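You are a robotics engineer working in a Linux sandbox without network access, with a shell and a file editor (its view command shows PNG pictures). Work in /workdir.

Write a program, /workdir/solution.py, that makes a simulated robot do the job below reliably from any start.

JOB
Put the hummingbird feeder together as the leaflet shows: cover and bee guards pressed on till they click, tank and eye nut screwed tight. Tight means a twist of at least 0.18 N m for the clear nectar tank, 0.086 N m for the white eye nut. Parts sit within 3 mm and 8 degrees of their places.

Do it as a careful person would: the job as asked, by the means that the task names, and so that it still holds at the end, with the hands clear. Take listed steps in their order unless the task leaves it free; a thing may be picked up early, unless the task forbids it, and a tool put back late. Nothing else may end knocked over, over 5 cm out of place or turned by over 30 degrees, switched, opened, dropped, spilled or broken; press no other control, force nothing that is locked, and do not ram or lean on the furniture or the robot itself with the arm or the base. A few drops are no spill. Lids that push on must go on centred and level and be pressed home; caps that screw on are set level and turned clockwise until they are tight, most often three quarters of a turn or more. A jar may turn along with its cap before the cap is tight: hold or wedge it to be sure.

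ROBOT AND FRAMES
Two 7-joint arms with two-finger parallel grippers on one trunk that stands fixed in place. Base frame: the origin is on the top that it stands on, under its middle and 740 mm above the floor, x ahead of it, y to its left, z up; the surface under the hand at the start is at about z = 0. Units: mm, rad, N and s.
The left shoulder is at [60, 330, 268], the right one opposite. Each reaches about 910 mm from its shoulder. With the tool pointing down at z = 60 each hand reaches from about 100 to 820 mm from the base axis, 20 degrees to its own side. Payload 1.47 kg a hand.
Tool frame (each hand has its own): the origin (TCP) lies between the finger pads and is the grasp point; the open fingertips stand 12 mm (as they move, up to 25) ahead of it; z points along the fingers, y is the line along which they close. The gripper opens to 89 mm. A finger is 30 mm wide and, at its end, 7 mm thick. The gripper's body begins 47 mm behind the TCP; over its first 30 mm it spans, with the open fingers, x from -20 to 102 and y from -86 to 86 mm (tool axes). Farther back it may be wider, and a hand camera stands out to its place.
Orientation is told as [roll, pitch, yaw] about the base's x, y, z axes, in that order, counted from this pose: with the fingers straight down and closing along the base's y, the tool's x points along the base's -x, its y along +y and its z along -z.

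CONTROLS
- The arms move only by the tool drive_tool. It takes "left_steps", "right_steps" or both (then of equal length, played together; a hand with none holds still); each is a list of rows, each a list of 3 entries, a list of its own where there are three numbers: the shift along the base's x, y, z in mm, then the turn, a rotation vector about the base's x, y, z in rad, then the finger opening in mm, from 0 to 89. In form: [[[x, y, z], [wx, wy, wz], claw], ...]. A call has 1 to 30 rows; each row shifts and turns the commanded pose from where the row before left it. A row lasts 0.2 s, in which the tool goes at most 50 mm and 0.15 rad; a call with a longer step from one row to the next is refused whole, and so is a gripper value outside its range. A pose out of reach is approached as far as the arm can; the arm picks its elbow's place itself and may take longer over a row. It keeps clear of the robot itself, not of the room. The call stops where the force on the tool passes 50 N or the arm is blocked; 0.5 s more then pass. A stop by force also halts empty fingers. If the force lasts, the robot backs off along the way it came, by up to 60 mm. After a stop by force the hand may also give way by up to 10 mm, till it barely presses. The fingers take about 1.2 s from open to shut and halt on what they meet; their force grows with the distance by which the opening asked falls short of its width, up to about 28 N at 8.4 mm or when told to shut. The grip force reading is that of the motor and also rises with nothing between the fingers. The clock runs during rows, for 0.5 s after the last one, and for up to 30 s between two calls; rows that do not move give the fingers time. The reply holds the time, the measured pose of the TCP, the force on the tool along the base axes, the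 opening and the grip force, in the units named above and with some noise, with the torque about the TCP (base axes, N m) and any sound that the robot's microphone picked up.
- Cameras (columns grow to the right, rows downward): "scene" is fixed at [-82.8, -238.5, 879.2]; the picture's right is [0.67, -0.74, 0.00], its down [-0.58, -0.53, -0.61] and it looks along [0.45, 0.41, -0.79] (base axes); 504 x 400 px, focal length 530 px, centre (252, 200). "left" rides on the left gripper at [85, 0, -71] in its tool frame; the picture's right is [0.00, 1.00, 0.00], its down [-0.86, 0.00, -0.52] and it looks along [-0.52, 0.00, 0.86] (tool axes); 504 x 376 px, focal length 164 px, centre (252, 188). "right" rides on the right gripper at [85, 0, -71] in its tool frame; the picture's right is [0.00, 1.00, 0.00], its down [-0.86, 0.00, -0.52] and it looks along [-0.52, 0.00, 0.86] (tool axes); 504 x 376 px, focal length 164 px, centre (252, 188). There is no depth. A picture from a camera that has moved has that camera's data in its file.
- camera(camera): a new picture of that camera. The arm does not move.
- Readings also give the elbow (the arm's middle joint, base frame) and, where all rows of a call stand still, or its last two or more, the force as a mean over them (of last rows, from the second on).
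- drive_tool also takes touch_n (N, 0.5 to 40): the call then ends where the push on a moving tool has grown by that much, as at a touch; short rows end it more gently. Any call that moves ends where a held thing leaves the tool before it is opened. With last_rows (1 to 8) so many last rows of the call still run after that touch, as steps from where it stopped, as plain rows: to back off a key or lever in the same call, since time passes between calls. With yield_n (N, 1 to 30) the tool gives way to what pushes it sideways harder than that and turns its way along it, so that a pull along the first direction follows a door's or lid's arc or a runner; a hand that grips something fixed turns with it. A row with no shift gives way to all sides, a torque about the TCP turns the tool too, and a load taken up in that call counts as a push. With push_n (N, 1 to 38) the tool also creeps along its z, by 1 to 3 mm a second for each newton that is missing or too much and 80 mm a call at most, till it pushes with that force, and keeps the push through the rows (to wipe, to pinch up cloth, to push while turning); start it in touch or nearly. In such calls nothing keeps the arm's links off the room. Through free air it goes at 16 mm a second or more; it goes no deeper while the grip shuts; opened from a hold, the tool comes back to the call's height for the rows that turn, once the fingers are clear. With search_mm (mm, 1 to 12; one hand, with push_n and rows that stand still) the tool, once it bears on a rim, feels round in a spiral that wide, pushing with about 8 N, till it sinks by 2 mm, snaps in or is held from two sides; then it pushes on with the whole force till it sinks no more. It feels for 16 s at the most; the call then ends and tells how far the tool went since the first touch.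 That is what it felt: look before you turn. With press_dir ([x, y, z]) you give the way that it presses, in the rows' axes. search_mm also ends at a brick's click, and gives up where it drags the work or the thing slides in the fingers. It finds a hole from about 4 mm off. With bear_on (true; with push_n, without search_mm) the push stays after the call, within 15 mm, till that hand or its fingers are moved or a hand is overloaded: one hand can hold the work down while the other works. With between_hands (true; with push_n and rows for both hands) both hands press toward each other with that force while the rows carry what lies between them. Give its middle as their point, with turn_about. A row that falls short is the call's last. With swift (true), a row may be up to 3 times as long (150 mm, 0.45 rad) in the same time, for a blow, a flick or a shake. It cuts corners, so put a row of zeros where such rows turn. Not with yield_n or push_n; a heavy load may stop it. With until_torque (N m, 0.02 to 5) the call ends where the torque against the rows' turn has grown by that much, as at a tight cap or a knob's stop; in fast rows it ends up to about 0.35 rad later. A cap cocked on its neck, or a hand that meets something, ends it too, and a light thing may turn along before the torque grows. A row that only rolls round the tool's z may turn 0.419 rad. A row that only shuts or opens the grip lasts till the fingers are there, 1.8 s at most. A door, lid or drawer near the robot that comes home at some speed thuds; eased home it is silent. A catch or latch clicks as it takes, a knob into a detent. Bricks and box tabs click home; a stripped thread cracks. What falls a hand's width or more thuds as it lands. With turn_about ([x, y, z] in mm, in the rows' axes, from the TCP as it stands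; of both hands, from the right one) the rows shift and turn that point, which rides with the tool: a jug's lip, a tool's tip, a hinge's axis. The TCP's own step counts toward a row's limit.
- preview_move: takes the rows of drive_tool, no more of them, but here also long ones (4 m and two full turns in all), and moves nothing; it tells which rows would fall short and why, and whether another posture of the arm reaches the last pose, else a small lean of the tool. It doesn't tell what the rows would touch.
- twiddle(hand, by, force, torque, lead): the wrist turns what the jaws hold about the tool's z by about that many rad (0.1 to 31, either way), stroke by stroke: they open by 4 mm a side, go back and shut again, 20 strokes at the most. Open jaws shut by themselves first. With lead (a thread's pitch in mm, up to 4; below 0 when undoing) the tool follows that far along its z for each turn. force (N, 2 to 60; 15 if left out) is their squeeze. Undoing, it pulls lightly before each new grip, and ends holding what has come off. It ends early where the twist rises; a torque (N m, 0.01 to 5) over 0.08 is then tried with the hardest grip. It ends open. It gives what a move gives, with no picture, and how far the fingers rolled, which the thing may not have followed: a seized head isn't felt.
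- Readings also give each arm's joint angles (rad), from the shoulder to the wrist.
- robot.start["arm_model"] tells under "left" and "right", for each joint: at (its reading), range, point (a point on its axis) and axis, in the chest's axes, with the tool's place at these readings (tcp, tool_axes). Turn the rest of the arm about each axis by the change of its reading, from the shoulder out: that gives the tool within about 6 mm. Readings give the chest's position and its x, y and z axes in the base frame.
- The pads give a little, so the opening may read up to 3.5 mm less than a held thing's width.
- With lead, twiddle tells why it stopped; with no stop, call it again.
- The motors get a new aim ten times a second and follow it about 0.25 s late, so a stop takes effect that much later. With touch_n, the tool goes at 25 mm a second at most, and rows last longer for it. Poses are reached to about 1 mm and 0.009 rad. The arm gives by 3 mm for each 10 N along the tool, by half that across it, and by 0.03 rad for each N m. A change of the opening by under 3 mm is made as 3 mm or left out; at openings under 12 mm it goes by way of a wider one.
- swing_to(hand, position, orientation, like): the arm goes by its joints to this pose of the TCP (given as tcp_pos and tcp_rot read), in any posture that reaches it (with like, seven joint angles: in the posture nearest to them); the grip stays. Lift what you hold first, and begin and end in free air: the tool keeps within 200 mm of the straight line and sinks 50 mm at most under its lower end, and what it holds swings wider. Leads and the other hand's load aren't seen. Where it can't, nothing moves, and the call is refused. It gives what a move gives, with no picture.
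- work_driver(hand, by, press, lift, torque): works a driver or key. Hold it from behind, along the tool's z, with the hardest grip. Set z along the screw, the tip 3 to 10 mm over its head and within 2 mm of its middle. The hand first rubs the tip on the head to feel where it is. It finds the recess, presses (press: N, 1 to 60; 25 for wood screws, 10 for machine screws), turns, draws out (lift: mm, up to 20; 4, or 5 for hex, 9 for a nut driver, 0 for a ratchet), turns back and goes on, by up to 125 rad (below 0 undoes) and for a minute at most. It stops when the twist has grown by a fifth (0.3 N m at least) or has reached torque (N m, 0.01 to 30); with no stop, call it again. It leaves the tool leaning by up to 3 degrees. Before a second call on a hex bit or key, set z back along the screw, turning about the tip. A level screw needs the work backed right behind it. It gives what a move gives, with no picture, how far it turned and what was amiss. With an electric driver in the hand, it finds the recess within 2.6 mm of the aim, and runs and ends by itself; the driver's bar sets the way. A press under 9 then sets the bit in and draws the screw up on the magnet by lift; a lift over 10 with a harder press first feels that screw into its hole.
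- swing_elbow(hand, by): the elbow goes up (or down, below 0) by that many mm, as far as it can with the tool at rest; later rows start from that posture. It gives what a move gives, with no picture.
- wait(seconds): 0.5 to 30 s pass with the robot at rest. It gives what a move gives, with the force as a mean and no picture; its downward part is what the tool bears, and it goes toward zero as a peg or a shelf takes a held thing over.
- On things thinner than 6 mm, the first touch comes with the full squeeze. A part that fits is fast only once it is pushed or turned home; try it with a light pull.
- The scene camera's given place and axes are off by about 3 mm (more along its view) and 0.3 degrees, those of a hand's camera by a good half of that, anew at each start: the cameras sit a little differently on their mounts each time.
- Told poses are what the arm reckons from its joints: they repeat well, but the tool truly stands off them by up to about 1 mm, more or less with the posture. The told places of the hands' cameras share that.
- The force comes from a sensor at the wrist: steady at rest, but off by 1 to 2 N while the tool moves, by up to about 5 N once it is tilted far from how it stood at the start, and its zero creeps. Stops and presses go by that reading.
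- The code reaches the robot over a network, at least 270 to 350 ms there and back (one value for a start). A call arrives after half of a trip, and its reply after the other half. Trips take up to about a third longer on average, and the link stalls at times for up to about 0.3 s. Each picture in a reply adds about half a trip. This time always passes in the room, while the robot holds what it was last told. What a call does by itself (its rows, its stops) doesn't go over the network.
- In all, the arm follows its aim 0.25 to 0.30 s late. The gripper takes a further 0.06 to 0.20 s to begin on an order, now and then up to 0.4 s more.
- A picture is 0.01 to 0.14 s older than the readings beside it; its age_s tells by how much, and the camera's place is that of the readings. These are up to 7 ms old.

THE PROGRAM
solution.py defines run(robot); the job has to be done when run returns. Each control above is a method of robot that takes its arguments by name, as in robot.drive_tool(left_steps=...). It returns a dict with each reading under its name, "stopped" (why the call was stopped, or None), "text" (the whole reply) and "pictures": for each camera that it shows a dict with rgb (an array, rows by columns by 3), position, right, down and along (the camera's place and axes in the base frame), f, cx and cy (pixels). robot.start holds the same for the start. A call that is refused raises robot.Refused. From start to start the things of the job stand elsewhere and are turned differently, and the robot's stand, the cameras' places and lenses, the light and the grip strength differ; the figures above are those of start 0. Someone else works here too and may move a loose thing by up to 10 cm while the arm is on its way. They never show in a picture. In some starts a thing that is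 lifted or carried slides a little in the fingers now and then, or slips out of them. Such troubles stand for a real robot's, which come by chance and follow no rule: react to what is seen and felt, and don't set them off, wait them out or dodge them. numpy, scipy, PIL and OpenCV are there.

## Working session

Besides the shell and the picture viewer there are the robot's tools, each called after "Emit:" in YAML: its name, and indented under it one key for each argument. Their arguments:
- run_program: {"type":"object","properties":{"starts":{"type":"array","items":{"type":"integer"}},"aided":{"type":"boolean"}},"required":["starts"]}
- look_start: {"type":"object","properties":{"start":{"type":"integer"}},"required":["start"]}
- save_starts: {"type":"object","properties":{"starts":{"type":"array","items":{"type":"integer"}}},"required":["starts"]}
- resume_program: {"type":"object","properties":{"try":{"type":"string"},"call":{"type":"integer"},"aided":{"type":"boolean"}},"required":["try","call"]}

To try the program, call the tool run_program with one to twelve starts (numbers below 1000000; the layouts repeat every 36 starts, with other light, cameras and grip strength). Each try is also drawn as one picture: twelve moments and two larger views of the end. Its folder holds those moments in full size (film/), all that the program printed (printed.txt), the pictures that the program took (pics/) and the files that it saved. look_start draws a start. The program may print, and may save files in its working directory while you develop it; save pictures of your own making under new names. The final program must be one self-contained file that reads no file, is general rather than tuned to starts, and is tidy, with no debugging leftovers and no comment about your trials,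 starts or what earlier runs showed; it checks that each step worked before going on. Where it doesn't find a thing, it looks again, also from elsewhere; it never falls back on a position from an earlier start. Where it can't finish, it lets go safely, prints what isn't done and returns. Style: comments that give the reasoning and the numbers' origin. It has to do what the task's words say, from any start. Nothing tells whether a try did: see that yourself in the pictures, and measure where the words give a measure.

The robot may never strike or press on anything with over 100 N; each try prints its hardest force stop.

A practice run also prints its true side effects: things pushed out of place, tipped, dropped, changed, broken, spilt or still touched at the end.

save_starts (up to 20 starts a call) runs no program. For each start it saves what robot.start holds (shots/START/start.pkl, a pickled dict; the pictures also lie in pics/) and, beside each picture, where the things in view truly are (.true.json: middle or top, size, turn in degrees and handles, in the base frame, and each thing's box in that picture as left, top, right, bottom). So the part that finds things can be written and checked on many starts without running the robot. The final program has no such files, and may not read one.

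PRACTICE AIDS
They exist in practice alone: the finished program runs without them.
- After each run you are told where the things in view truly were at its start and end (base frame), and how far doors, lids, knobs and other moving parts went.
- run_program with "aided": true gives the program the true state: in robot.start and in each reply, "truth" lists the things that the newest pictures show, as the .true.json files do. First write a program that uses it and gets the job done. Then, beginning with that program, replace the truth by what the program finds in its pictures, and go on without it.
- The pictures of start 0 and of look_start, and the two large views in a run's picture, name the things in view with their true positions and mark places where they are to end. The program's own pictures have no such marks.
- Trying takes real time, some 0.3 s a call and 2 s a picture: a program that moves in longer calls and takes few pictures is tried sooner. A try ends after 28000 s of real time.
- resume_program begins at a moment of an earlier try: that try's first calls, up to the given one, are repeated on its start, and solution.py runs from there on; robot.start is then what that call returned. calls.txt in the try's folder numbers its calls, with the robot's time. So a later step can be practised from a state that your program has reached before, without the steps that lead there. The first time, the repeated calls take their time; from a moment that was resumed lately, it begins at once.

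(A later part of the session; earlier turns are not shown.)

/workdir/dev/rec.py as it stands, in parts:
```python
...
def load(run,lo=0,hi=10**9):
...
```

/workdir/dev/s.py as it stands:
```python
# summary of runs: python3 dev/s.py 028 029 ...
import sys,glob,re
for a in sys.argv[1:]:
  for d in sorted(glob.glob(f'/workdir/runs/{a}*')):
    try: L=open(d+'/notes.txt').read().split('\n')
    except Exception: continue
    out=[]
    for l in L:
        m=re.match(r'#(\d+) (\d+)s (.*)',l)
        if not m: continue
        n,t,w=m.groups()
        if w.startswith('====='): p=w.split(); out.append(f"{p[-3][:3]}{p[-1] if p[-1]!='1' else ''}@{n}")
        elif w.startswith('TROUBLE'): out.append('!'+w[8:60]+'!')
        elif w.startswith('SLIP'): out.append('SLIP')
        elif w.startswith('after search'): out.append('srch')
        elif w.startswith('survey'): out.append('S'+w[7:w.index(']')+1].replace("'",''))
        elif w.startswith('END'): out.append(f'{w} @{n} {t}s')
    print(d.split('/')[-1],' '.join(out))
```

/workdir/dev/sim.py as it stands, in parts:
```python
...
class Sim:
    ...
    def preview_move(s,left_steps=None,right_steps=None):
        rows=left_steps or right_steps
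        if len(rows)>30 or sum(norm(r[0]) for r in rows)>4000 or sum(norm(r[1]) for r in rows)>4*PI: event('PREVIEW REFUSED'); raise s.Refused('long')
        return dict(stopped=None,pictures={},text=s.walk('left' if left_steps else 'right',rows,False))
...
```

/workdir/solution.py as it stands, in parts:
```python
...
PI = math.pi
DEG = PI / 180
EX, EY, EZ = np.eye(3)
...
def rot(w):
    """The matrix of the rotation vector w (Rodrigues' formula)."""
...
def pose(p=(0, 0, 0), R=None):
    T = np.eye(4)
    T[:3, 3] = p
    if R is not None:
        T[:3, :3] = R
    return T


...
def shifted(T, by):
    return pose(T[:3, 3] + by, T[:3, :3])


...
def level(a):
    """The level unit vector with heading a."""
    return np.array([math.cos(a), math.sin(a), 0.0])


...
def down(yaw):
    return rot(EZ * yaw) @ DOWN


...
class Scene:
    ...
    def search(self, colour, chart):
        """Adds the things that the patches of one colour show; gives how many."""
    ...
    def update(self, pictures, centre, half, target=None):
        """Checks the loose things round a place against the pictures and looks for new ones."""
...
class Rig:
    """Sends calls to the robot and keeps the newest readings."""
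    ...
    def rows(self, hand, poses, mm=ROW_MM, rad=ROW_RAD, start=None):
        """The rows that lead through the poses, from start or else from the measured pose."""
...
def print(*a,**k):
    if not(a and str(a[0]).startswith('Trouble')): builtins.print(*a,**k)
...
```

Emit:
run_program:
  starts: [1,6,7,10,11,12,14,17]

```text
start 1: the program ran to its end; ended at 1670 s after 942 calls; force stops 0; side effects: none; picture: runs/031_start1/film.png
truly, at the start (base frame, mm): feeder basin middle [425.0, -39.0, 12.0], turned 80.0 degrees; green perch middle [432.0, -220.0, 8.0], turned 65.0 degrees; white feeder flower middle [338.0, -255.0, 6.0], turned -161.0 degrees; green perch middle [158.0, -67.0, 8.0], turned -73.0 degrees; white feeder flower middle [507.0, -226.0, 6.0], turned -95.0 degrees; green perch middle [401.0, -329.0, 8.0], turned 97.0 degrees; white feeder flower middle [347.0, -439.0, 6.0], turned 104.0 degrees; green perch middle [492.0, -301.0, 8.0], turned 33.0 degrees; white feeder flower middle [507.0, -443.0, 6.0], turned -23.0 degrees; red rain hat middle [515.0, 182.0, 15.0], turned 154.0 degrees; green ant moat middle [565.0, 312.0, 11.0], turned -40.0 degrees; feeder cover middle [163.0, 144.0, 16.0], turned 111.0 degrees; yellow bee guard middle [548.0, -334.0, 8.0], turned -168.0 degrees; yellow bee guard middle [105.0, -201.0, 8.0], turned 16.0 degrees; yellow bee guard middle [215.0, -32.0, 8.0], turned -149.0 degrees; yellow bee guard middle [313.0, -118.0, 8.0], turned -125.0 degrees
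truly, at the end (base frame, mm): feeder basin middle [412.0, -55.0, 12.0], turned 37.0 degrees; green perch middle [478.0, -116.0, 29.0], turned -42.0 degrees; green perch middle [351.0, -122.0, 29.0], turned -132.0 degrees; white feeder flower middle [376.0, -25.0, 34.0], turned -149.0 degrees; green perch middle [345.0, 5.0, 29.0], turned 138.0 degrees; white feeder flower middle [446.0, -85.0, 34.0], turned 100.0 degrees; green perch middle [472.0, 12.0, 29.0], turned 51.0 degrees; white feeder flower middle [381.0, -88.0, 34.0], turned 83.0 degrees; red rain hat middle [411.0, -55.0, 151.0], turned 97.0 degrees; green ant moat middle [411.0, -55.0, 177.0], turned -111.0 degrees; feeder cover middle [412.0, -55.0, 32.0], turned 48.0 degrees; yellow bee guard middle [381.0, -89.0, 47.0], turned 3.0 degrees; yellow bee guard middle [378.0, -24.0, 47.0], turned 130.0 degrees; clear nectar tank middle [412.0, -55.0, 114.0], turned -143.0 degrees; white eye nut middle [412.0, -55.0, 209.0], turned -144.0 degrees
END None []

start 6: the program ran to its end; ended at 870 s after 531 calls; force stops 0; side effects: none; picture: runs/031_start6/film.png
truly, at the start (base frame, mm): feeder basin middle [344.0, -151.0, 12.0], turned -99.0 degrees; green perch middle [370.0, -316.0, 8.0], turned 95.0 degrees; white feeder flower middle [346.0, -481.0, 6.0], turned 179.0 degrees; green perch middle [480.0, -267.0, 8.0], turned -110.0 degrees; white feeder flower middle [195.0, -82.0, 6.0], turned -70.0 degrees; green perch middle [209.0, -97.0, 8.0], turned 25.0 degrees; white feeder flower middle [137.0, -392.0, 6.0], turned 27.0 degrees; green perch middle [512.0, -383.0, 8.0], turned 42.0 degrees; white feeder flower middle [417.0, -498.0, 6.0], turned -150.0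 degrees; red rain hat middle [522.0, 87.0, 15.0], turned -69.0 degrees; green ant moat middle [366.0, 207.0, 11.0], turned 89.0 degrees; feeder cover middle [306.0, 60.0, 16.0], turned -86.0 degrees; yellow bee guard middle [307.0, -267.0, 8.0], turned 122.0 degrees; yellow bee guard middle [217.0, -178.0, 8.0], turned -83.0 degrees; yellow bee guard middle [379.0, -261.0, 8.0], turned 1.0 degrees; yellow bee guard middle [584.0, -520.0, 8.0], turned 124.0 degrees
truly, at the end (base frame, mm): feeder basin middle [349.0, -157.0, 12.0], turned -102.0 degrees; green perch middle [409.0, -223.0, 29.0], turned -48.0 degrees; white feeder flower middle [314.0, -188.0, 34.0], turned -138.0 degrees; green perch middle [288.0, -90.0, 29.0], turned 132.0 degrees; white feeder flower middle [382.0, -127.0, 34.0], turned -102.0 degrees; green perch middle [415.0, -96.0, 29.0], turned 42.0 degrees; white feeder flower middle [137.0, -392.0, 6.0], turned 27.0 degrees; green perch middle [282.0, -217.0, 29.0], turned -138.0 degrees; white feeder flower middle [317.0, -123.0, 34.0], turned -155.0 degrees; red rain hat middle [522.0, 87.0, 15.0], turned -69.0 degrees; green ant moat middle [366.0, 207.0, 11.0], turned 89.0 degrees; feeder cover middle [349.0, -157.0, 32.0], turned -138.0 degrees; yellow bee guard middle [401.0, -421.0, 8.0], turned 65.0 degrees; yellow bee guard middle [217.0, -178.0, 8.0], turned -83.0 degrees; yellow bee guard middle [342.0, 80.0, 8.0], turned 20.0 degrees; yellow bee guard middle [584.0, -520.0, 8.0], turned 124.0 degrees
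END flower []

start 7: the program ran to its end; ended at 1581 s after 874 calls; force stops 0; side effects: none; picture: runs/031_start7/film.png
truly, at the start (base frame, mm): feeder basin middle [456.0, -62.0, 12.0], turned 121.0 degrees; green perch middle [206.0, -88.0, 8.0], turned -10.0 degrees; white feeder flower middle [330.0, -402.0, 6.0], turned 44.0 degrees; green perch middle [541.0, -402.0, 8.0], turned -34.0 degrees; white feeder flower middle [550.0, -490.0, 6.0], turned 114.0 degrees; green perch middle [412.0, -344.0, 8.0], turned 14.0 degrees; white feeder flower middle [467.0, -214.0, 6.0], turned 88.0 degrees; green perch middle [379.0, -293.0, 8.0], turned -106.0 degrees; white feeder flower middle [413.0, -446.0, 6.0], turned -164.0 degrees; red rain hat middle [471.0, 236.0, 15.0], turned -101.0 degrees; green ant moat middle [252.0, 479.0, 11.0], turned 66.0 degrees; feeder cover middle [248.0, 231.0, 16.0], turned 106.0 degrees; yellow bee guard middle [392.0, 105.0, 8.0], turned -159.0 degrees; yellow bee guard middle [314.0, 3.0, 8.0], turned -173.0 degrees; yellow bee guard middle [156.0, -274.0, 8.0], turned 176.0 degrees; yellow bee guard middle [260.0, -110.0, 8.0], turned 64.0 degrees
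truly, at the end (base frame, mm): feeder basin middle [470.0, -55.0, 12.0], turned 104.0 degrees; green perch middle [442.0, -141.0, 29.0], turned -108.0 degrees; green perch middle [556.0, -83.0, 29.0], turned -18.0 degrees; white feeder flower middle [456.0, -100.0, 34.0], turned -105.0 degrees; green perch middle [384.0, -27.0, 29.0], turned 162.0 degrees; white feeder flower middle [428.0, -41.0, 34.0], turned 12.0 degrees; white feeder flower middle [513.0, -70.0, 34.0], turned -160.0 degrees; red rain hat middle [470.0, -55.0, 151.0], turned -121.0 degrees; green ant moat middle [470.0, -56.0, 177.0], turned -31.0 degrees; feeder cover middle [470.0, -55.0, 32.0], turned 72.0 degrees; yellow bee guard middle [426.0, -41.0, 47.0], turned 149.0 degrees; yellow bee guard middle [514.0, -70.0, 47.0], turned 122.0 degrees; yellow bee guard middle [456.0, -99.0, 47.0], turned -164.0 degrees; clear nectar tank middle [470.0, -55.0, 114.0], turned 44.0 degrees; white eye nut middle [470.0, -55.0, 209.0], turned -124.0 degrees
END None []

start 10: the program ran to its end; ended at 1622 s after 901 calls; force stops 0; side effects: none; picture: runs/031_start10/film.png
truly, at the start (base frame, mm): feeder basin middle [556.0, 48.0, 12.0], turned -11.0 degrees; green perch middle [210.0, -85.0, 8.0], turned -40.0 degrees; white feeder flower middle [682.0, 103.0, 6.0], turned -108.0 degrees; green perch middle [448.0, -80.0, 8.0], turned 58.0 degrees; white feeder flower middle [406.0, -180.0, 6.0], turned 102.0 degrees; green perch middle [224.0, 163.0, 8.0], turned -58.0 degrees; white feeder flower middle [334.0, -49.0, 6.0], turned -159.0 degrees; green perch middle [405.0, 40.0, 13.0], turned 13.0 degrees; white feeder flower middle [532.0, -106.0, 6.0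], turned -134.0 degrees; red rain hat middle [846.0, -161.0, 15.0], turned 162.0 degrees; green ant moat middle [865.0, 306.0, 11.0], turned -7.0 degrees; feeder cover middle [815.0, 45.0, 16.0], turned 180.0 degrees; yellow bee guard middle [473.0, -182.0, 8.0], turned 126.0 degrees; yellow bee guard middle [451.0, 223.0, 8.0], turned -36.0 degrees; yellow bee guard middle [425.0, -25.0, 8.0], turned -127.0 degrees; yellow bee guard middle [364.0, 291.0, 8.0], turned -42.0 degrees
truly, at the end (base frame, mm): feeder basin middle [538.0, 62.0, 12.0], turned -40.0 degrees; green perch middle [544.0, 152.0, 29.0], turned 86.0 degrees; white feeder flower middle [540.0, 108.0, 34.0], turned 161.0 degrees; green perch middle [532.0, -28.0, 29.0], turned -94.0 degrees; white feeder flower middle [493.0, 65.0, 34.0], turned 30.0 degrees; green perch middle [448.0, 68.0, 29.0], turned 176.0 degrees; white feeder flower middle [534.0, 16.0, 34.0], turned 122.0 degrees; green perch middle [628.0, 55.0, 29.0], turned -4.0 degrees; white feeder flower middle [584.0, 57.0, 34.0], turned -77.0 degrees; red rain hat middle [538.0, 62.0, 151.0], turned -174.0 degrees; green ant moat middle [538.0, 62.0, 177.0], turned -36.0 degrees; feeder cover middle [538.0, 62.0, 32.0], turned 86.0 degrees; yellow bee guard middle [584.0, 59.0, 47.0], turned 139.0 degrees; yellow bee guard middle [535.0, 16.0, 48.0], turned -146.0 degrees; yellow bee guard middle [492.0, 65.0, 47.0], turned -60.0 degrees; clear nectar tank middle [538.0, 62.0, 114.0], turned -106.0 degrees
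END None []

start 11: the program ran to its end; ended at 1584 s after 902 calls; force stops 0; side effects: none; picture: runs/031_start11/film.png
truly, at the start (base frame, mm): feeder basin middle [340.0, 78.0, 12.0], turned 8.0 degrees; green perch middle [444.0, 22.0, 8.0], turned 160.0 degrees; white feeder flower middle [292.0, -29.0, 6.0], turned -79.0 degrees; green perch middle [402.0, -275.0, 8.0], turned 157.0 degrees; white feeder flower middle [221.0, 116.0, 6.0], turned -138.0 degrees; green perch middle [200.0, -434.0, 8.0], turned -129.0 degrees; white feeder flower middle [167.0, -328.0, 6.0], turned -83.0 degrees; green perch middle [383.0, -109.0, 8.0], turned -34.0 degrees; white feeder flower middle [355.0, -423.0, 6.0], turned -78.0 degrees; red rain hat middle [626.0, 281.0, 15.0], turned -3.0 degrees; green ant moat middle [224.0, 498.0, 11.0], turned -110.0 degrees; feeder cover middle [303.0, 258.0, 16.0], turned -96.0 degrees; yellow bee guard middle [508.0, 133.0, 8.0], turned -85.0 degrees; yellow bee guard middle [464.0, 124.0, 8.0], turned -90.0 degrees; yellow bee guard middle [337.0, -209.0, 8.0], turned 133.0 degrees; yellow bee guard middle [542.0, -348.0, 8.0], turned 33.0 degrees
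truly, at the end (base frame, mm): feeder basin middle [324.0, 72.0, 12.0], turned -44.0 degrees; green perch middle [400.0, 24.0, 29.0], turned -32.0 degrees; white feeder flower middle [284.0, 96.0, 34.0], turned -137.0 degrees; green perch middle [248.0, 120.0, 29.0], turned 148.0 degrees; white feeder flower middle [347.0, 110.0, 34.0], turned -155.0 degrees; green perch middle [276.0, -4.0, 29.0], turned -122.0 degrees; white feeder flower middle [301.0, 34.0, 34.0], turned 20.0 degrees; green perch middle [372.0, 148.0, 29.0], turned 58.0 degrees; white feeder flower middle [362.0, 46.0, 34.0], turned -105.0 degrees; red rain hat middle [324.0, 72.0, 151.0], turned -66.0 degrees; green ant moat middle [324.0, 73.0, 177.0], turned 139.0 degrees; feeder cover middle [324.0, 72.0, 32.0], turned -122.0 degrees; yellow bee guard middle [363.0, 48.0, 47.0], turned -165.0 degrees; yellow bee guard middle [285.0, 97.0, 47.0], turned -145.0 degrees; yellow bee guard middle [348.0, 111.0, 47.0], turned 155.0 degrees; yellow bee guard middle [299.0, 33.0, 47.0], turned 65.0 degrees
END None []

start 12: the program ran to its end; ended at 1670 s after 839 calls; force stops 0; side effects: none; picture: runs/031_start12/film.png
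truly, at the start (base frame, mm): feeder basin middle [452.0, -209.0, 12.0], turned 80.0 degrees; green perch middle [475.0, -408.0, 8.0], turned 9.0 degrees; white feeder flower middle [300.0, -729.0, 6.0], turned -88.0 degrees; green perch middle [337.0, -553.0, 8.0], turned -111.0 degrees; white feeder flower middle [231.0, -731.0, 6.0], turned -10.0 degrees; green perch middle [460.0, -654.0, 8.0], turned -159.0 degrees; white feeder flower middle [313.0, -344.0, 6.0], turned -157.0 degrees; green perch middle [324.0, -266.0, 8.0], turned 141.0 degrees; white feeder flower middle [382.0, -393.0, 6.0], turned 126.0 degrees; red rain hat middle [484.0, -24.0, 15.0], turned -70.0 degrees; green ant moat middle [358.0, -36.0, 11.0], turned 145.0 degrees; feeder cover middle [196.0, -88.0, 16.0], turned -36.0 degrees; yellow bee guard middle [302.0, -673.0, 8.0], turned -164.0 degrees; yellow bee guard middle [487.0, -579.0, 8.0], turned -50.0 degrees; yellow bee guard middle [157.0, -307.0, 8.0], turned -17.0 degrees; yellow bee guard middle [101.0, -415.0, 8.0], turned -130.0 degrees
truly, at the end (base frame, mm): feeder basin middle [445.0, -214.0, 12.0], turned 80.0 degrees; green perch middle [376.0, -156.0, 29.0], turned 140.0 degrees; white feeder flower middle [410.0, -186.0, 34.0], turned -78.0 degrees; green perch middle [503.0, -145.0, 29.0], turned 50.0 degrees; white feeder flower middle [481.0, -243.0, 34.0], turned 32.0 degrees; green perch middle [514.0, -272.0, 29.0], turned -40.0 degrees; white feeder flower middle [414.0, -250.0, 34.0], turned -133.0 degrees; green perch middle [387.0, -283.0, 29.0], turned -130.0 degrees; white feeder flower middle [473.0, -180.0, 34.0], turned -165.0 degrees; red rain hat middle [180.0, -800.0, 15.0], turned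 -176.0 degrees; green ant moat middle [358.0, -36.0, 11.0], turned 145.0 degrees; feeder cover middle [445.0, -214.0, 32.0], turned -130.0 degrees; yellow bee guard middle [416.0, -249.0, 48.0], turned -78.0 degrees; yellow bee guard middle [475.0, -179.0, 47.0], turned 13.0 degrees; yellow bee guard middle [157.0, -307.0, 8.0], turned -17.0 degrees; yellow bee guard middle [101.0, -415.0, 8.0], turned -130.0 degrees
END bee guard []

start 14: the program ran to its end; ended at 2447 s after 1210 calls; force stops 0; side effects: none; picture: runs/031_start14/film.png
truly, at the start (base frame, mm): feeder basin middle [444.0, -225.0, 12.0], turned 56.0 degrees; green perch middle [568.0, -345.0, 8.0], turned -61.0 degrees; white feeder flower middle [707.0, -288.0, 6.0], turned 125.0 degrees; green perch middle [777.0, -456.0, 8.0], turned 16.0 degrees; white feeder flower middle [591.0, -213.0, 6.0], turned 127.0 degrees; green perch middle [639.0, -391.0, 8.0], turned 31.0 degrees; white feeder flower middle [660.0, -472.0, 6.0], turned -89.0 degrees; green perch middle [322.0, -376.0, 8.0], turned -151.0 degrees; white feeder flower middle [405.0, -514.0, 6.0], turned 41.0 degrees; red rain hat middle [360.0, 13.0, 15.0], turned -122.0 degrees; green ant moat middle [120.0, 136.0, 11.0], turned 38.0 degrees; feeder cover middle [138.0, -103.0, 16.0], turned 111.0 degrees; yellow bee guard middle [828.0, -416.0, 8.0], turned 99.0 degrees; yellow bee guard middle [535.0, -389.0, 8.0], turned -151.0 degrees; yellow bee guard middle [530.0, -102.0, 8.0], turned 172.0 degrees; yellow bee guard middle [481.0, -612.0, 8.0], turned 6.0 degrees
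truly, at the end (base frame, mm): feeder basin middle [442.0, -228.0, 12.0], turned 51.0 degrees; green perch middle [527.0, -198.0, 29.0], turned 20.0 degrees; white feeder flower middle [398.0, -244.0, 34.0], turned -164.0 degrees; green perch middle [440.0, -685.0, 8.0], turned -42.0 degrees; white feeder flower middle [485.0, -211.0, 34.0], turned 94.0 degrees; green perch middle [338.0, -586.0, 8.0], turned -39.0 degrees; white feeder flower middle [457.0, -272.0, 34.0], turned -143.0 degrees; green perch middle [357.0, -258.0, 29.0], turned -160.0 degrees; red rain hat middle [442.0, -228.0, 151.0], turned -151.0 degrees; green ant moat middle [442.0, -228.0, 177.0], turned -28.0 degrees; feeder cover middle [442.0, -228.0, 32.0], turned 20.0 degrees; yellow bee guard middle [485.0, -212.0, 47.0], turned -154.0 degrees; yellow bee guard middle [399.0, -244.0, 47.0], turned -161.0 degrees; yellow bee guard middle [458.0, -271.0, 47.0], turned -17.0 degrees; clear nectar tank middle [442.0, -228.0, 114.0], turned -55.0 degrees; white eye nut middle [621.0, -380.0, 21.0], turned -90.0 degrees
END eye nut []

start 17: the program ran to its end; ended at 1852 s after 950 calls; force stops 0; side effects: none; picture: runs/031_start17/film.png
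truly, at the start (base frame, mm): feeder basin middle [385.0, -65.0, 12.0], turned -100.0 degrees; green perch middle [387.0, -421.0, 8.0], turned 51.0 degrees; white feeder flower middle [469.0, -347.0, 6.0], turned 101.0 degrees; green perch middle [380.0, -536.0, 8.0], turned -166.0 degrees; white feeder flower middle [505.0, -582.0, 6.0], turned 171.0 degrees; green perch middle [408.0, -200.0, 8.0], turned -179.0 degrees; white feeder flower middle [513.0, -171.0, 6.0], turned 11.0 degrees; green perch middle [229.0, -540.0, 10.0], turned 58.0 degrees; white feeder flower middle [532.0, -515.0, 6.0], turned 115.0 degrees; red rain hat middle [607.0, 31.0, 15.0], turned 51.0 degrees; green ant moat middle [321.0, 145.0, 11.0], turned -118.0 degrees; feeder cover middle [190.0, -18.0, 16.0], turned -107.0 degrees; yellow bee guard middle [457.0, -479.0, 8.0], turned -72.0 degrees; yellow bee guard middle [530.0, -368.0, 8.0], turned -90.0 degrees; yellow bee guard middle [149.0, -379.0, 8.0], turned -133.0 degrees; yellow bee guard middle [515.0, -334.0, 8.0], turned -160.0 degrees
truly, at the end (base frame, mm): feeder basin middle [399.0, -66.0, 12.0], turned -100.0 degrees; green perch middle [472.0, -14.0, 29.0], turned 36.0 degrees; white feeder flower middle [436.0, -38.0, 34.0], turned 108.0 degrees; green perch middle [346.0, 7.0, 29.0], turned 126.0 degrees; white feeder flower middle [425.0, -103.0, 34.0], turned 160.0 degrees; green perch middle [325.0, -119.0, 29.0], turned -144.0 degrees; white feeder flower middle [363.0, -93.0, 34.0], turned 1.0 degrees; green perch middle [451.0, -140.0, 29.0], turned -54.0 degrees; white feeder flower middle [372.0, -30.0, 34.0], turned -91.0 degrees; red rain hat middle [607.0, 31.0, 15.0], turned 51.0 degrees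; green ant moat middle [321.0, 145.0, 11.0], turned -118.0 degrees; feeder cover middle [399.0, -66.0, 32.0], turned -54.0 degrees; yellow bee guard middle [372.0, -29.0, 47.0], turned 20.0 degrees; yellow bee guard middle [361.0, -93.0, 47.0], turned 11.0 degrees; yellow bee guard middle [149.0, -379.0, 8.0], turned -133.0 degrees; yellow bee guard middle [436.0, -40.0, 47.0], turned -76.0 degrees
END bee guard []
```

```bash
cd /workdir; python3 dev/s.py 031; sort -k2 -n /tmp/mem.txt | tail -2
```

```text
031_start1 S[] cov@45 per@95 per@128 per@160 per@209 flo@238 flo@267 flo@296 flo@329 srch gua@356 gua@397 gua@426 SLIP srch gua@472 tan@510 tan2@539 hat@593 moa@625 nut@655 nut2@709 !the eye nut has slipped out! nut3@753 S[] nut4@821 END None [] @942 2480s
031_start10 S[] cov@36 per@90 per2@115 per@149 per@178 per@210 flo@240 flo@270 flo@300 flo@331 gua@358 gua@392 gua@423 gua@454 srch tan@493 SLIP tan2@527 SLIP tan3@555 hat@617 !the right hand did not arrive (out of reach)! hat2@628 !the right hand did not arrive (out of reach)! hat3@637 hat4@663 moa@697 srch nut@730 nut2@761 nut3@784 END None [] @901 2506s
031_start11 S[] cov@47 per@97 per@133 per@166 per@198 flo@230 flo@255 srch flo@283 flo@353 flo2@404 gua@430 gua@460 gua@503 gua@531 tan@571 SLIP tan2@598 hat@685 moa@725 nut@749 nut2@773 END None [] @902 2369s
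031_start12 S[] cov@44 per@98 per@128 per@160 per@193 flo@227 flo@258 flo@287 srch flo@316 gua@343 !the right hand can't get at the bee guard! gua2@386 !the left hand can't get at the bee guard! gua3@406 !the left hand can't get at the bee guard! gua4@416 !the left hand can't get at the bee guard! gua5@431 gua@489 !the right hand can't get at the bee guard! gua2@532 !the left hand can't get at the bee guard! gua3@553 !the right hand can't get at the bee guard! gua4@593 gua@623 !the right hand can't get at the bee guard! gua2@659 !the left hand can't get at the bee guard! gua3@673 !the left hand can't get at the bee guard! gua4@690 !the left hand can't get at the bee guard! gua5@699 !the right hand can't get at the bee guard! gua6@762 !there is no way to take the bee guard! gua7@776 !there is no way to take the bee guard! gua8@780 !there is no way to take the bee guard! gua9@787 !there is no way to take the bee guard! gua10@801 !there is no way to take the bee guard! END bee guard [] @839 1780s
031_start14 S[] cov@37 per@88 per@120 per@153 per@185 flo@221 flo@249 flo@273 flo@303 gua@334 gua@376 srch gua@412 gua@446 tan@479 tan2@532 tan3@565 hat@627 moa@659 nut@691 !the eye nut could not be taken! nut2@776 !the eye nut could not be taken! nut3@866 !the left hand can't get at the eye nut! nut4@942 nut5@976 nut6@1065 SLIP nut7@1091 SLIP nut8@1118 SLIP nut9@1146 SLIP nut10@1177 SLIP END eye nut [] @1210 2681s
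031_start17 S[] cov@44 per@106 per@136 per@174 per@206 per2@233 flo@266 srch flo@298 flo@324 srch flo@353 gua@382 srch gua@410 gua@443 !the right hand can't get at the bee guard! gua2@486 gua@529 !the right hand can't get at the bee guard! gua2@558 !the right hand can't get at the bee guard! gua3@640 !there is no way to take the bee guard! gua4@648 !there is no way to take the bee guard! gua5@652 !there is no way to take the bee guard! gua6@658 !there is no way to take the bee guard! gua7@674 !there is no way to take the bee guard! gua8@683 !there is no way to take the bee guard! gua9@730 !there is no way to take the bee guard! gua10@862 !the right hand can't get at the bee guard! END bee guard [] @950 2083s
031_start6 S[] cov@44 per@96 per@128 per@163 per@195 flo@227 flo@263 !the right hand can't get at the flower! flo2@285 flo@312 !the right hand can't get at the flower! flo2@334 !the grip on the flower failed! flo3@354 srch flo@389 !the right hand can't get at the flower! flo2@411 !there is no way to take the flower! flo3@417 !there is no way to take the flower! flo4@423 !there is no way to take the flower! flo5@430 !there is no way to take the flower! flo6@488 !there is no way to take the flower! flo7@501 !there is no way to take the flower! flo8@507 !there is no way to take the flower! flo9@514 !there is no way to take the flower! flo10@521 !there is no way to take the flower! END flower [] @531 861s
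031_start7 S[] cov@46 per@98 per@127 per@158 per@193 flo@225 srch flo@256 flo@290 flo@320 srch gua@349 gua@382 srch gua@417 gua@447 gua2@497 srch tan@525 tan2@558 hat@620 moa@655 nut@704 nut2@752 END None [] @874 2344s
10:12:22 3613 370 0.95
10:13:22 3641 343 0.77
```

View /workdir/runs/031_start11/film.png

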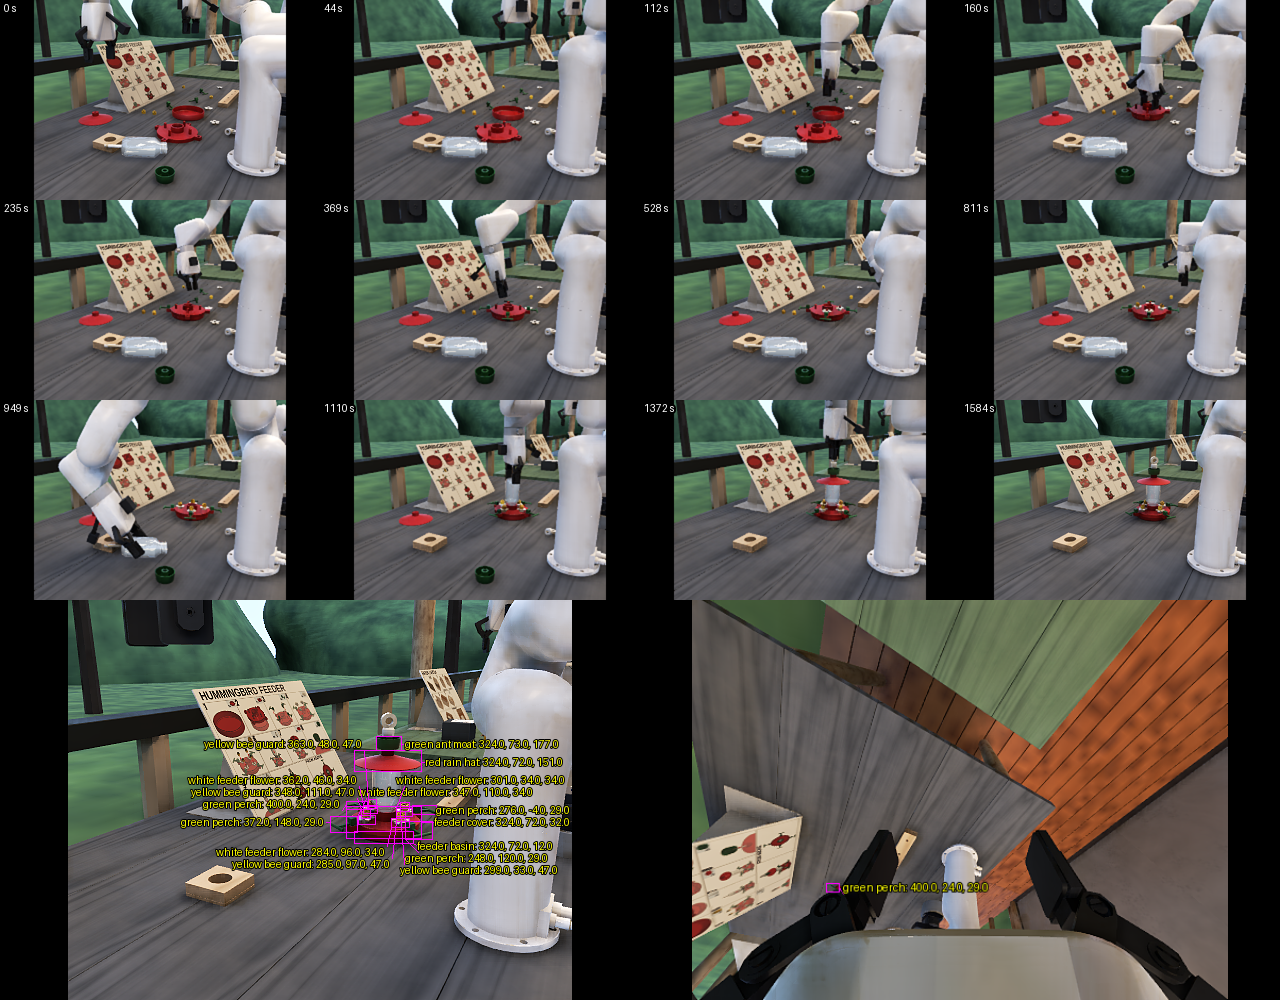

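```bash
cd /workdir && cat dev/l.sh; dev/l.sh 031_start6 263 286 230; echo; dev/l.sh 031_start6 389 423 200 | grep -v " cam "
```

```text
#!/bin/sh
# dev/l.sh RUN from to : log lines
awk -v a=$2 -v b=$3 '{n=$1; sub("#","",n); if (n+0>=a && n+0<=b) print}' /workdir/runs/$1/log.txt | sed 's/would fall short//; s/left hand/L/g; s/right hand/R/g' | cut -c1-${4:-200}
263 cam r 
#263 320s feeder covered basin [ 345.2 -154.9   16.4] yaw -136.2 tilt 0.0 0.94
#263 320s seated flower [ 0.28 -0.22  0.45] 2.21 0.90 0.77
#263 320s ===== flower try 1
#263 321s plan flower [ 137.  -393.1    0.3] yaw 26.3 tilt 0.2 right Spot cost 4.08 w 32.4 lean 37>38 to [260.  40.   0.]
264 pre r 
265 dri r 21  p [92.9, -472.2, 74.2] r [ 0.   -0.66  2.03] F [-0.2, -0.7, 0.6] Tz -0.04 op 88.4 sw 7 q7 0.035 
266 cam r 
267 pre r 
268 dri r 4  p [159.5, -439.8, 74.1] r [-0.   -0.65  2.03] F [-0.3, -0.7, 0.0] Tz -0.04 op 88.4 sw 5 q7 0.161 
269 cam r 
270 pre r 
271 dri r 4  p [196.2, -378.6, 101.0] r [-0.   -0.65  2.04] F [0.0, -0.5, 0.3] Tz -0.01 op 88.4 sw 6 q7 0.335 
272 cam r 
273 pre r 
274 dri r 4  p [168.9, -459.5, 101.9] r [-0.   -0.66  2.03] F [0.0, -0.5, 0.3] Tz -0.01 op 88.4 sw 6 q7 0.162 
275 cam r 
276 pre r 
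277 dri r 23  p [181.4, -345.9, 48.0] r [0.49 0.67 0.03] F [-0.4, -0.4, 0.2] Tz -0.05 op 88.4 sw 0 q7 2.695 
278 cam r 
279 pre r 
280 dri r 4  p [170.2, -421.0, 48.3] r [0.49 0.66 0.02] F [0.2, -0.5, 0.3] Tz -0.04 op 88.4 sw 0 q7 2.595 
281 cam r 
#281 335s inspect flower True [ 135.6 -392.6   -0.2] yaw 27.2 tilt 0.1 (0.62, 0.96, 2) 20
#281 336s plan flower [ 135.6 -392.6   -0.2] yaw 27.2 tilt 0.1 right Spot cost 4.17 w 32.4 lean 38>38 to [260.  40.   0.]
282 dri r 1  p [170.4, -420.8, 48.1] r [0.49 0.66 0.02] F [-0.1, -0.6, 0.0] Tz -0.05 op 44.5 sw 0 q7 2.599 
283 pre r 
284 dri r 21  p [145.5, -408.0, 47.0] r [-0.   -0.66  2.05] F [0.2, -0.5, 0.1] Tz 0.0 op 44.5 sw 4 q7 0.138 
285 pre r ["R : row 2 (row 2: the arm would meet the robot's body; short by 18.0 mm and 0.0 rad; no clear posture reaches the last pose from here; it does with the tool turned by [-0.471,"]
#285 341s TROUBLE the R can't get at the flower
#285 341s ===== flower try 2
#285 344s plan flower [ 347.2 -482.6   -0. ] yaw 35.1 tilt 0.3 right Seat cost 0.63 w 32.4 lean 0>0 to [ 312. -187.   28.]
286 pre r 

#389 546s feeder covered basin [ 348.2 -156.6   16.6] yaw -137.7 tilt 0.0 0.89
#389 547s seated flower [ 0.3  -0.48  0.64] 0.99 0.92 0.71
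#389 547s ===== flower try 1
#389 548s plan flower [ 135.7 -392.6   -0.6] yaw 27.0 tilt 0.2 right Spot cost 4.24 w 32.4 lean 37>38 to [ 440. -380.    0.]
390 pre r 
391 dri r 18  p [91.4, -472.5, 73.6] r [ 0.   -0.65  2.04] F [0.2, -0.8, 0.5] Tz -0.01 op 88.4 sw 7 q7 0.03 
393 pre r 
394 dri r 4  p [160.6, -438.5, 72.5] r [ 0.01 -0.65  2.05] F [0.1, -0.7, 0.3] Tz -0.02 op 88.4 sw 5 q7 0.155 
396 pre r 
397 dri r 4  p [195.3, -377.1, 101.2] r [ 0.01 -0.66  2.03] F [0.0, -0.4, -0.2] Tz -0.02 op 88.4 sw 6 q7 0.34 
399 pre r 
400 dri r 4  p [169.6, -458.4, 100.8] r [-0.01 -0.65  2.05] F [0.3, -0.4, 0.1] Tz 0.02 op 88.4 sw 5 q7 0.152 
402 pre r 
403 dri r 23  p [180.0, -346.2, 47.4] r [0.49 0.67 0.02] F [0.0, -0.7, 0.0] Tz -0.06 op 88.4 sw 0 q7 2.691 
405 pre r 
406 dri r 4  p [169.3, -420.0, 46.9] r [0.48 0.66 0.01] F [-0.3, -0.6, 0.0] Tz -0.07 op 88.4 sw 0 q7 2.606 
#407 570s inspect flower True [ 135.7 -392.6   -0.4] yaw 27.3 tilt 0.3 (0.61, 0.94, 2) 19
#407 571s plan flower [ 135.7 -392.6   -0.4] yaw 27.3 tilt 0.3 right Spot cost 4.20 w 32.4 lean 37>38 to [ 440. -380.    0.]
408 dri r 1  p [169.1, -420.0, 46.8] r [0.48 0.66 0.01] F [-0.4, -0.6, -0.1] Tz -0.06 op 44.5 sw 0 q7 2.606 
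409 pre r 
410 dri r 24  p [145.2, -407.7, 46.7] r [-0.   -0.66  2.05] F [0.2, -0.9, 0.3] Tz -0.02 op 44.5 sw 4 q7 0.138 
411 pre r ["R : row 2 (row 2: the arm would meet the robot's body; short by 18.0 mm and 0.0 rad; no clear posture reaches the last pose from here; it does with the tool turned by [-0.227,"]
#411 579s TROUBLE the R can't get at the flower
#411 579s ===== flower try 2
#411 582s plan flower [ 135.7 -392.6   -0.4] yaw 27.3 tilt 0.3 None
412 pre r 
413 dri r 21  p [116.0, -486.0, 130.2] r [-0.39 -0.03 -2.33] F [0.1, -0.5, 0.1] Tz -0.02 op 88.9 sw 24 q7 -1.496 
415 pre r 
416 dri r 3  p [174.6, -425.0, 130.2] r [-0.4  -0.03 -2.33] F [0.1, -0.9, 0.1] Tz -0.04 op 88.9 sw 17 q7 -1.292 
#417 595s plan flower [ 135.9 -392.9   -0. ] yaw 27.0 tilt 0.4 None
#417 595s TROUBLE there is no way to take the flower
#417 595s ===== flower try 3
#417 599s plan flower [ 135.9 -392.9   -0. ] yaw 27.0 tilt 0.4 None
418 pre r 
419 dri r 22  p [224.9, -355.5, 130.0] r [ 0.39 -0.02  0.95] F [0.4, -0.4, -0.1] Tz -0.01 op 88.9 sw -20 q7 1.553 
421 pre r 
422 dri r 3  p [175.2, -424.9, 129.4] r [ 0.4  -0.03  0.94] F [0.1, -0.3, 0.1] Tz -0.01 op 88.9 sw -13 q7 1.332 
#423 613s plan flower [ 135.6 -392.7   -1.1] yaw 26.8 tilt 0.4 None
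#423 613s TROUBLE there is no way to take the flower
#423 613s ===== flower try 4
#423 615s plan flower [ 135.6 -392.7   -1.1] yaw 26.8 tilt 0.4 None
```

```bash
cd /workdir && for s in 6 12 17; do echo == $s; grep -B2 -A1 'pre . \[' runs/031_start$s/log.txt | grep -v "^--" | grep -B2 -A1 "pre . \[" | sed 's/would fall short//; s/left hand/L/g; s/right hand/R/g; s/no clear posture reaches the last pose from here/NCP/; s/the arm would meet//' | grep "pre . \[\|TROUBLE" | cut -c1-150 | head -24; done; grep "plan bee" runs/031_start12/notes.txt | cut -c1-140 | sed -n '1,16p'
```

```text
== 6
285 pre r ["R : row 2 (row 2:  the robot's body; short by 18.0 mm and 0.0 rad; NCP; it does with the tool turned by [-0.471,"]
#285 341s TROUBLE the R can't get at the flower
334 pre r ["R : row 2 (row 2:  the robot's body; short by 17.0 mm and 0.0 rad; NCP; it does with the tool turned by [-0.227,"]
#334 393s TROUBLE the R can't get at the flower
411 pre r ["R : row 2 (row 2:  the robot's body; short by 18.0 mm and 0.0 rad; NCP; it does with the tool turned by [-0.227,"]
#411 579s TROUBLE the R can't get at the flower
== 12
386 pre r ["R : row 2 (row 2:  the robot's body; short by 21.0 mm and 0.0 rad; NCP)"]
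#386 578s TROUBLE the R can't get at the bee guard
406 pre l ["L : row 2 (row 2:  the robot's body; short by 18.0 mm and 0.0 rad; NCP)"]
#406 618s TROUBLE the L can't get at the bee guard
416 pre l ["L : row 2 (row 2:  the robot's body; short by 15.0 mm and 0.0 rad; NCP)"]
#416 641s TROUBLE the L can't get at the bee guard
431 pre l ["L : row 2 (row 2:  the robot's body; short by 22.0 mm and 0.0 rad; NCP; it does with the tool turned by [-0.105, "]
#431 665s TROUBLE the L can't get at the bee guard
532 pre r ["R : row 2 (row 2:  the robot's body; short by 19.0 mm and 0.0 rad; NCP)"]
#532 907s TROUBLE the R can't get at the bee guard
553 pre l ["L : row 2 (row 2:  the robot's body; short by 18.0 mm and 0.0 rad; NCP)"]
#553 945s TROUBLE the L can't get at the bee guard
593 pre r ["R : row 2 (row 2:  the robot's body; short by 15.0 mm and 0.0 rad; NCP; it does with the tool turned by [-0.122,"]
#593 1029s TROUBLE the R can't get at the bee guard
659 pre r ["R : row 2 (row 2:  the robot's body; short by 19.0 mm and 0.0 rad; NCP)"]
#659 1181s TROUBLE the R can't get at the bee guard
673 pre l ["L : row 2 (row 2:  the robot's body; short by 18.0 mm and 0.0 rad; NCP)"]
#673 1213s TROUBLE the L can't get at the bee guard
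690 pre l ["L : row 2 (row 2:  the robot's body; short by 19.0 mm and 0.0 rad; NCP)"]
#690 1243s TROUBLE the L can't get at the bee guard
699 pre l ["L : row 2 (row 2:  the robot's body; short by 17.0 mm and 0.0 rad; NCP)"]
#699 1265s TROUBLE the L can't get at the bee guard
762 pre r ["R : row 2 (row 2:  the robot's body; short by 14.0 mm and 0.0 rad; NCP; it does with the tool turned by [-0.122,"]
#762 1392s TROUBLE the R can't get at the bee guard
== 17
486 pre r ["R : row 2 (row 2:  the robot's body; short by 17.0 mm and 0.0 rad; NCP; it does with the tool turned by [-0.471,"]
#486 902s TROUBLE the R can't get at the bee guard
558 pre r ["R : row 2 (row 2:  the robot's body; short by 12.0 mm and 0.0 rad; NCP)"]
#558 1111s TROUBLE the R can't get at the bee guard
640 pre r ["R : row 2 (row 2:  the robot's body; short by 19.0 mm and 0.0 rad; NCP; it does with the tool turned by [-0.471,"]
#640 1301s TROUBLE the R can't get at the bee guard
948 pre r ["R : row 2 (row 2:  the robot's body; short by 15.0 mm and 0.0 rad; NCP)"]
#948 2079s TROUBLE the R can't get at the bee guard
#343 506s plan bee guard [ 154.9 -307.3    0.1] yaw 16.5 tilt 0.0 right Spot cost 4.10 w 16.0 lean 38>38 to [ 380. -500.    0.]
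#380 565s plan bee guard [ 156.6 -306.6   -0.2] yaw 9.9 tilt 0.2 right Spot cost 4.17 w 16.0 lean 38>38 to [ 380. -500.    0.]
#386 580s plan bee guard [ 156.6 -306.6   -0.2] yaw 9.9 tilt 0.2 left Spot cost 4.81 w 16.0 lean 45>45 to [260. -40.   0.]
#402 610s plan bee guard [ 157.9 -306.3    0.4] yaw 9.3 tilt 1.2 left Spot cost 3.53 w 16.0 lean 24>22 to [260. -40.   0.]
#406 621s plan bee guard [ 157.9 -306.3    0.4] yaw 9.3 tilt 1.2 left Spot cost 4.77 w 16.0 lean 46>45 to [260. -40.   1.]
#413 636s plan bee guard [ 157.8 -306.4   -0. ] yaw 13.7 tilt 1.8 left Spot cost 4.33 w 16.0 lean 47>45 to [260. -40.   0.]
#416 643s plan bee guard [ 157.8 -306.4   -0. ] yaw 13.7 tilt 1.8 left Spot cost 6.05 w 16.0 lean 54>52 to [260. -40.   0.]
#428 660s plan bee guard [ 158.3 -304.9   -0.1] yaw 28.1 tilt 2.0 left Spot cost 5.92 w 16.0 lean 54>52 to [260. -40.   0.]
#456 738s plan bee guard [ 485.9 -579.5    0.2] yaw 6.5 tilt 0.1 right Seat cost 0.85 w 16.0 lean 0>0 to [ 484. -176.   39.]
#461 755s plan bee guard [ 486.1 -579.2   -0.1] yaw 10.5 tilt 0.5 right Seat cost 0.85 w 16.0 lean 1>0 to [ 484. -176.   39.]
#489 829s plan bee guard [ 158.3 -304.9   -0.1] yaw 28.1 tilt 2.0 right Spot cost 3.76 w 16.0 lean 39>38 to [ 400. -440.    0.]
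#526 895s plan bee guard [ 156.2 -306.8   -0.3] yaw 12.7 tilt 2.3 right Spot cost 3.94 w 16.0 lean 40>38 to [ 400. -440.    0.]
#532 909s plan bee guard [ 156.2 -306.8   -0.3] yaw 12.7 tilt 2.3 left Spot cost 4.71 w 16.0 lean 47>45 to [500.   0.   0.]
#549 941s plan bee guard [ 157.5 -306.2   -0.9] yaw 21.0 tilt 3.2 left Spot cost 4.64 w 16.0 lean 48>45 to [500.   0.   0.]
#553 956s plan bee guard [ 101.  -414.8    0.2] yaw -6.3 tilt 0.1 right Spot cost 4.28 w 16.0 lean 38>38 to [ 400. -440.    0.]
#587 1016s plan bee guard [ 100.5 -415.1   -0.1] yaw -8.0 tilt 0.4 right Spot cost 4.02 w 16.0 lean 37>38 to [ 400. -440.    0.]
```

```bash
cd /workdir && dev/l.sh 031_start12 381 386 260; dev/l.sh 031_start12 403 406 260; grep -n "^38[3-6] \|^40[4-6] " runs/031_start12/calls.txt | cut -c1-200 | head; sed -n 384,388p runs/031_start12/calls.txt | cut -c1-200; ls dev; ls runs/029_start0
```

```text
381 dri r 1  p [198.2, -296.7, 51.3] r [0.49 0.66 0.95] F [-0.3, 0.1, -0.6] Tz 0.0 op 28.4 sw 0 q7 2.588 
382 pre r 
383 dri r 30  p [169.9, -303.5, 134.2] r [-0.   -0.66 -2.97] F [-0.7, 0.1, -1.0] Tz 0.01 op 28.4 sw 64 q7 0.826 
384 dri r 2  p [170.8, -304.0, 45.5] r [-0.   -0.66 -2.97] F [-0.6, 0.4, -0.4] Tz 0.03 op 28.4 sw 60 q7 0.806 
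385 swi r 0 {'by': 400} p [171.1, -304.0, 45.6] r [ 0.   -0.65 -2.97] F [-0.5, 0.1, -0.5] Tz 0.01 op 28.4 sw 9 q7 0.162 ['R out of reach, approached as far as the arm can: row 1']
386 pre r ["R : row 2 (row 2: the arm would meet the robot's body; short by 21.0 mm and 0.0 rad; no clear posture reaches the last pose from here)"]
#386 578s TROUBLE the R can't get at the bee guard
#386 578s ===== bee guard try 2
#386 580s plan bee guard [ 156.6 -306.6   -0.2] yaw 9.9 tilt 0.2 left Spot cost 4.81 w 16.0 lean 45>45 to [260. -40.   0.]
403 dri l 1  p [218.5, -296.0, 69.7] r [0.01 0.79 0.17] F [0.1, 0.5, -0.6] Tz 0.05 op 27.9 sw -17 q7 -2.044 
404 pre l 
405 dri l 27  p [165.1, -304.0, 46.5] r [-0.02 -0.41 -2.71] F [0.2, 0.9, -0.3] Tz 0.06 op 27.9 sw 11 q7 1.272 
406 pre l ["L : row 2 (row 2: the arm would meet the robot's body; short by 18.0 mm and 0.0 rad; no clear posture reaches the last pose from here)"]
#406 618s TROUBLE the L can't get at the bee guard
#406 618s ===== bee guard try 3
#406 621s plan bee guard [ 157.9 -306.3    0.4] yaw 9.3 tilt 1.2 left Spot cost 4.77 w 16.0 lean 46>45 to [260. -40.   1.]
383:383 643.1 s drive_tool
384:384 644.5 s drive_tool
385:385 646.6 s swing_elbow
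386:386 647.0 s preview_move
404:404 682.8 s preview_move
405:405 689.1 s drive_tool
406:406 689.5 s preview_move
384 644.5 s drive_tool
385 646.6 s swing_elbow
386 647.0 s preview_move
387 649.9 s preview_move
388 656.0 s drive_tool
all.sh
base0.py
c1.py
c2.py
crops.py
d1.py
d2.py
d3.py
e1.py
e2.py
e3.py
e4.py
e5.py
ed.py
l.sh
lf.py
lib.py
log.py
m1.pkl
m1.py
m2.py
m3.py
measure.py
p1.py
p2.py
r1.py
rec.py
replay.py
s.py
s1.py
self1.py
self2.py
self3.py
self4.py
shapes.py
sim.py
t1.py
t2.py
t3.py
t4.py
t5.py
t6.py
t7.py
x0.py
x1.py
x2.py
x3.py
x4.py
x5.py
x_self.py
calls.txt
film
film.png
pics
printed.txt
self.pkl
solution.py
```

```bash
cd /workdir && cat > dev/x_foot.py <<'E'
def run(robot):
    import pickle
    st=pickle.load(open('/workdir/shots/12/start.pkl','rb')); robot.start.update({k:v for k,v in st.items() if k not in robot.start})
    rig=Rig(robot); h='left'; foot=np.array([60,-330,0.]); out=[]
    for op,az,lean,roll in [(28,14,24,0),(28,14,40,0),(28,14,55,0),(28,14,10,0),(60,14,40,0),(2,14,40,0),(28,50,40,0),(28,14,40,90),(28,-15,40,0)]:
        rig.asked[h]=op; line=[]
        for z in (8,15,20,24,28,35,45,60,90,130):
            u=level(az*DEG); R=rot(np.cross(EZ,u)*lean*DEG)@down(az*DEG+PI+roll*DEG)
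            A=pose(foot+190*u+z*EZ,R); B=pose(foot+40*u+z*EZ,R)
            t=robot.preview_move(left_steps=rig.rows(h,[shifted(A,60*EZ),A,B],np.inf,np.inf))['text']
            m=re.search(r'row (\d): (.*?); short by ([\d.]+)',t)
            line.append(f"{z}:{40+float(m[3]):.0f}{'' if m[1]=='3' and 'body' in m[2] else '?'+m[1]+m[2][-12:]}" if m else f'{z}:ok')
            out.append((op,az,lean,roll,z,t))
        print(op,az,lean,roll,' '.join(line))
    pickle.dump(out,open('foot.pkl','wb'))
E
cat src/*.py dev/x_foot.py > solution.py
```

```text
(no output)
```

Emit:
resume_program:
  try: "031_start12"
  call: 405

```text
start 12: the program ran to its end; ended at 726 s after 90 calls; force stops 0; side effects: none; picture: runs/032_start12/film.png
truly, at the start (base frame, mm): feeder basin middle [452.0, -209.0, 12.0], turned 80.0 degrees; green perch middle [475.0, -408.0, 8.0], turned 9.0 degrees; white feeder flower middle [300.0, -729.0, 6.0], turned -88.0 degrees; green perch middle [337.0, -553.0, 8.0], turned -111.0 degrees; white feeder flower middle [231.0, -731.0, 6.0], turned -10.0 degrees; green perch middle [460.0, -654.0, 8.0], turned -159.0 degrees; white feeder flower middle [313.0, -344.0, 6.0], turned -157.0 degrees; green perch middle [324.0, -266.0, 8.0], turned 141.0 degrees; white feeder flower middle [382.0, -393.0, 6.0], turned 126.0 degrees; red rain hat middle [484.0, -24.0, 15.0], turned -70.0 degrees; green ant moat middle [358.0, -36.0, 11.0], turned 145.0 degrees; feeder cover middle [196.0, -88.0, 16.0], turned -36.0 degrees; yellow bee guard middle [302.0, -673.0, 8.0], turned -164.0 degrees; yellow bee guard middle [487.0, -579.0, 8.0], turned -50.0 degrees; yellow bee guard middle [157.0, -307.0, 8.0], turned -17.0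 degrees; yellow bee guard middle [101.0, -415.0, 8.0], turned -130.0 degrees
truly, at the end (base frame, mm): feeder basin middle [455.0, -211.0, 12.0], turned 80.0 degrees; green perch middle [385.0, -154.0, 29.0], turned 140.0 degrees; white feeder flower middle [419.0, -183.0, 34.0], turned -78.0 degrees; green perch middle [512.0, -142.0, 29.0], turned 50.0 degrees; white feeder flower middle [490.0, -240.0, 34.0], turned 33.0 degrees; green perch middle [524.0, -269.0, 29.0], turned -40.0 degrees; white feeder flower middle [424.0, -247.0, 34.0], turned -130.0 degrees; green perch middle [397.0, -280.0, 29.0], turned -130.0 degrees; white feeder flower middle [483.0, -176.0, 34.0], turned -166.0 degrees; red rain hat middle [484.0, -24.0, 15.0], turned -70.0 degrees; green ant moat middle [358.0, -36.0, 11.0], turned 145.0 degrees; feeder cover middle [455.0, -211.0, 32.0], turned -130.0 degrees; yellow bee guard middle [302.0, -673.0, 8.0], turned -164.0 degrees; yellow bee guard middle [487.0, -579.0, 8.0], turned -50.0 degrees; yellow bee guard middle [157.0, -307.0, 8.0], turned -17.0 degrees; yellow bee guard middle [101.0, -415.0, 8.0], turned -130.0 degrees
28 14 24 0 8:90 15:92 20:93 24:95 28:98 35:101 45:104 60:107 90:107 130:96
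28 14 40 0 8:79 15:87 20:92 24:95 28:98 35:104 45:110 60:110 90:110 130:99
28 14 55 0 8:70 15:84 20:90 24:96 28:102 35:112 45:112 60:112 90:112 130:101
28 14 10 0 8:127?3he other arm 15:127?3he other arm 20:127?3he other arm 24:127?3he other arm 28:127?3he other arm 35:124?3he other arm 45:121?3he other arm 60:115?3he other arm 90:107?3he other arm 130:113?3he other arm
60 14 40 0 8:79 15:87 20:92 24:95 28:98 35:104 45:110 60:110 90:110 130:99
2 14 40 0 8:79 15:87 20:92 24:95 28:98 35:104 45:110 60:110 90:110 130:99
28 50 40 0 8:74 15:84 20:87 24:90 28:95 35:99 45:107 60:107 90:107 130:98?3he other arm
28 14 40 90 8:107 15:107 20:109 24:112 28:115 35:117 45:117 60:117 90:117 130:104
28 -15 40 0 8:95?1is stretched 15:96?1is stretched 20:97?1is stretched 24:97?1is stretched 28:98?1is stretched 35:99?1is stretched 45:102?1is stretched 60:106?1is stretched 90:116?1is stretched 130:132?1is stretched
```

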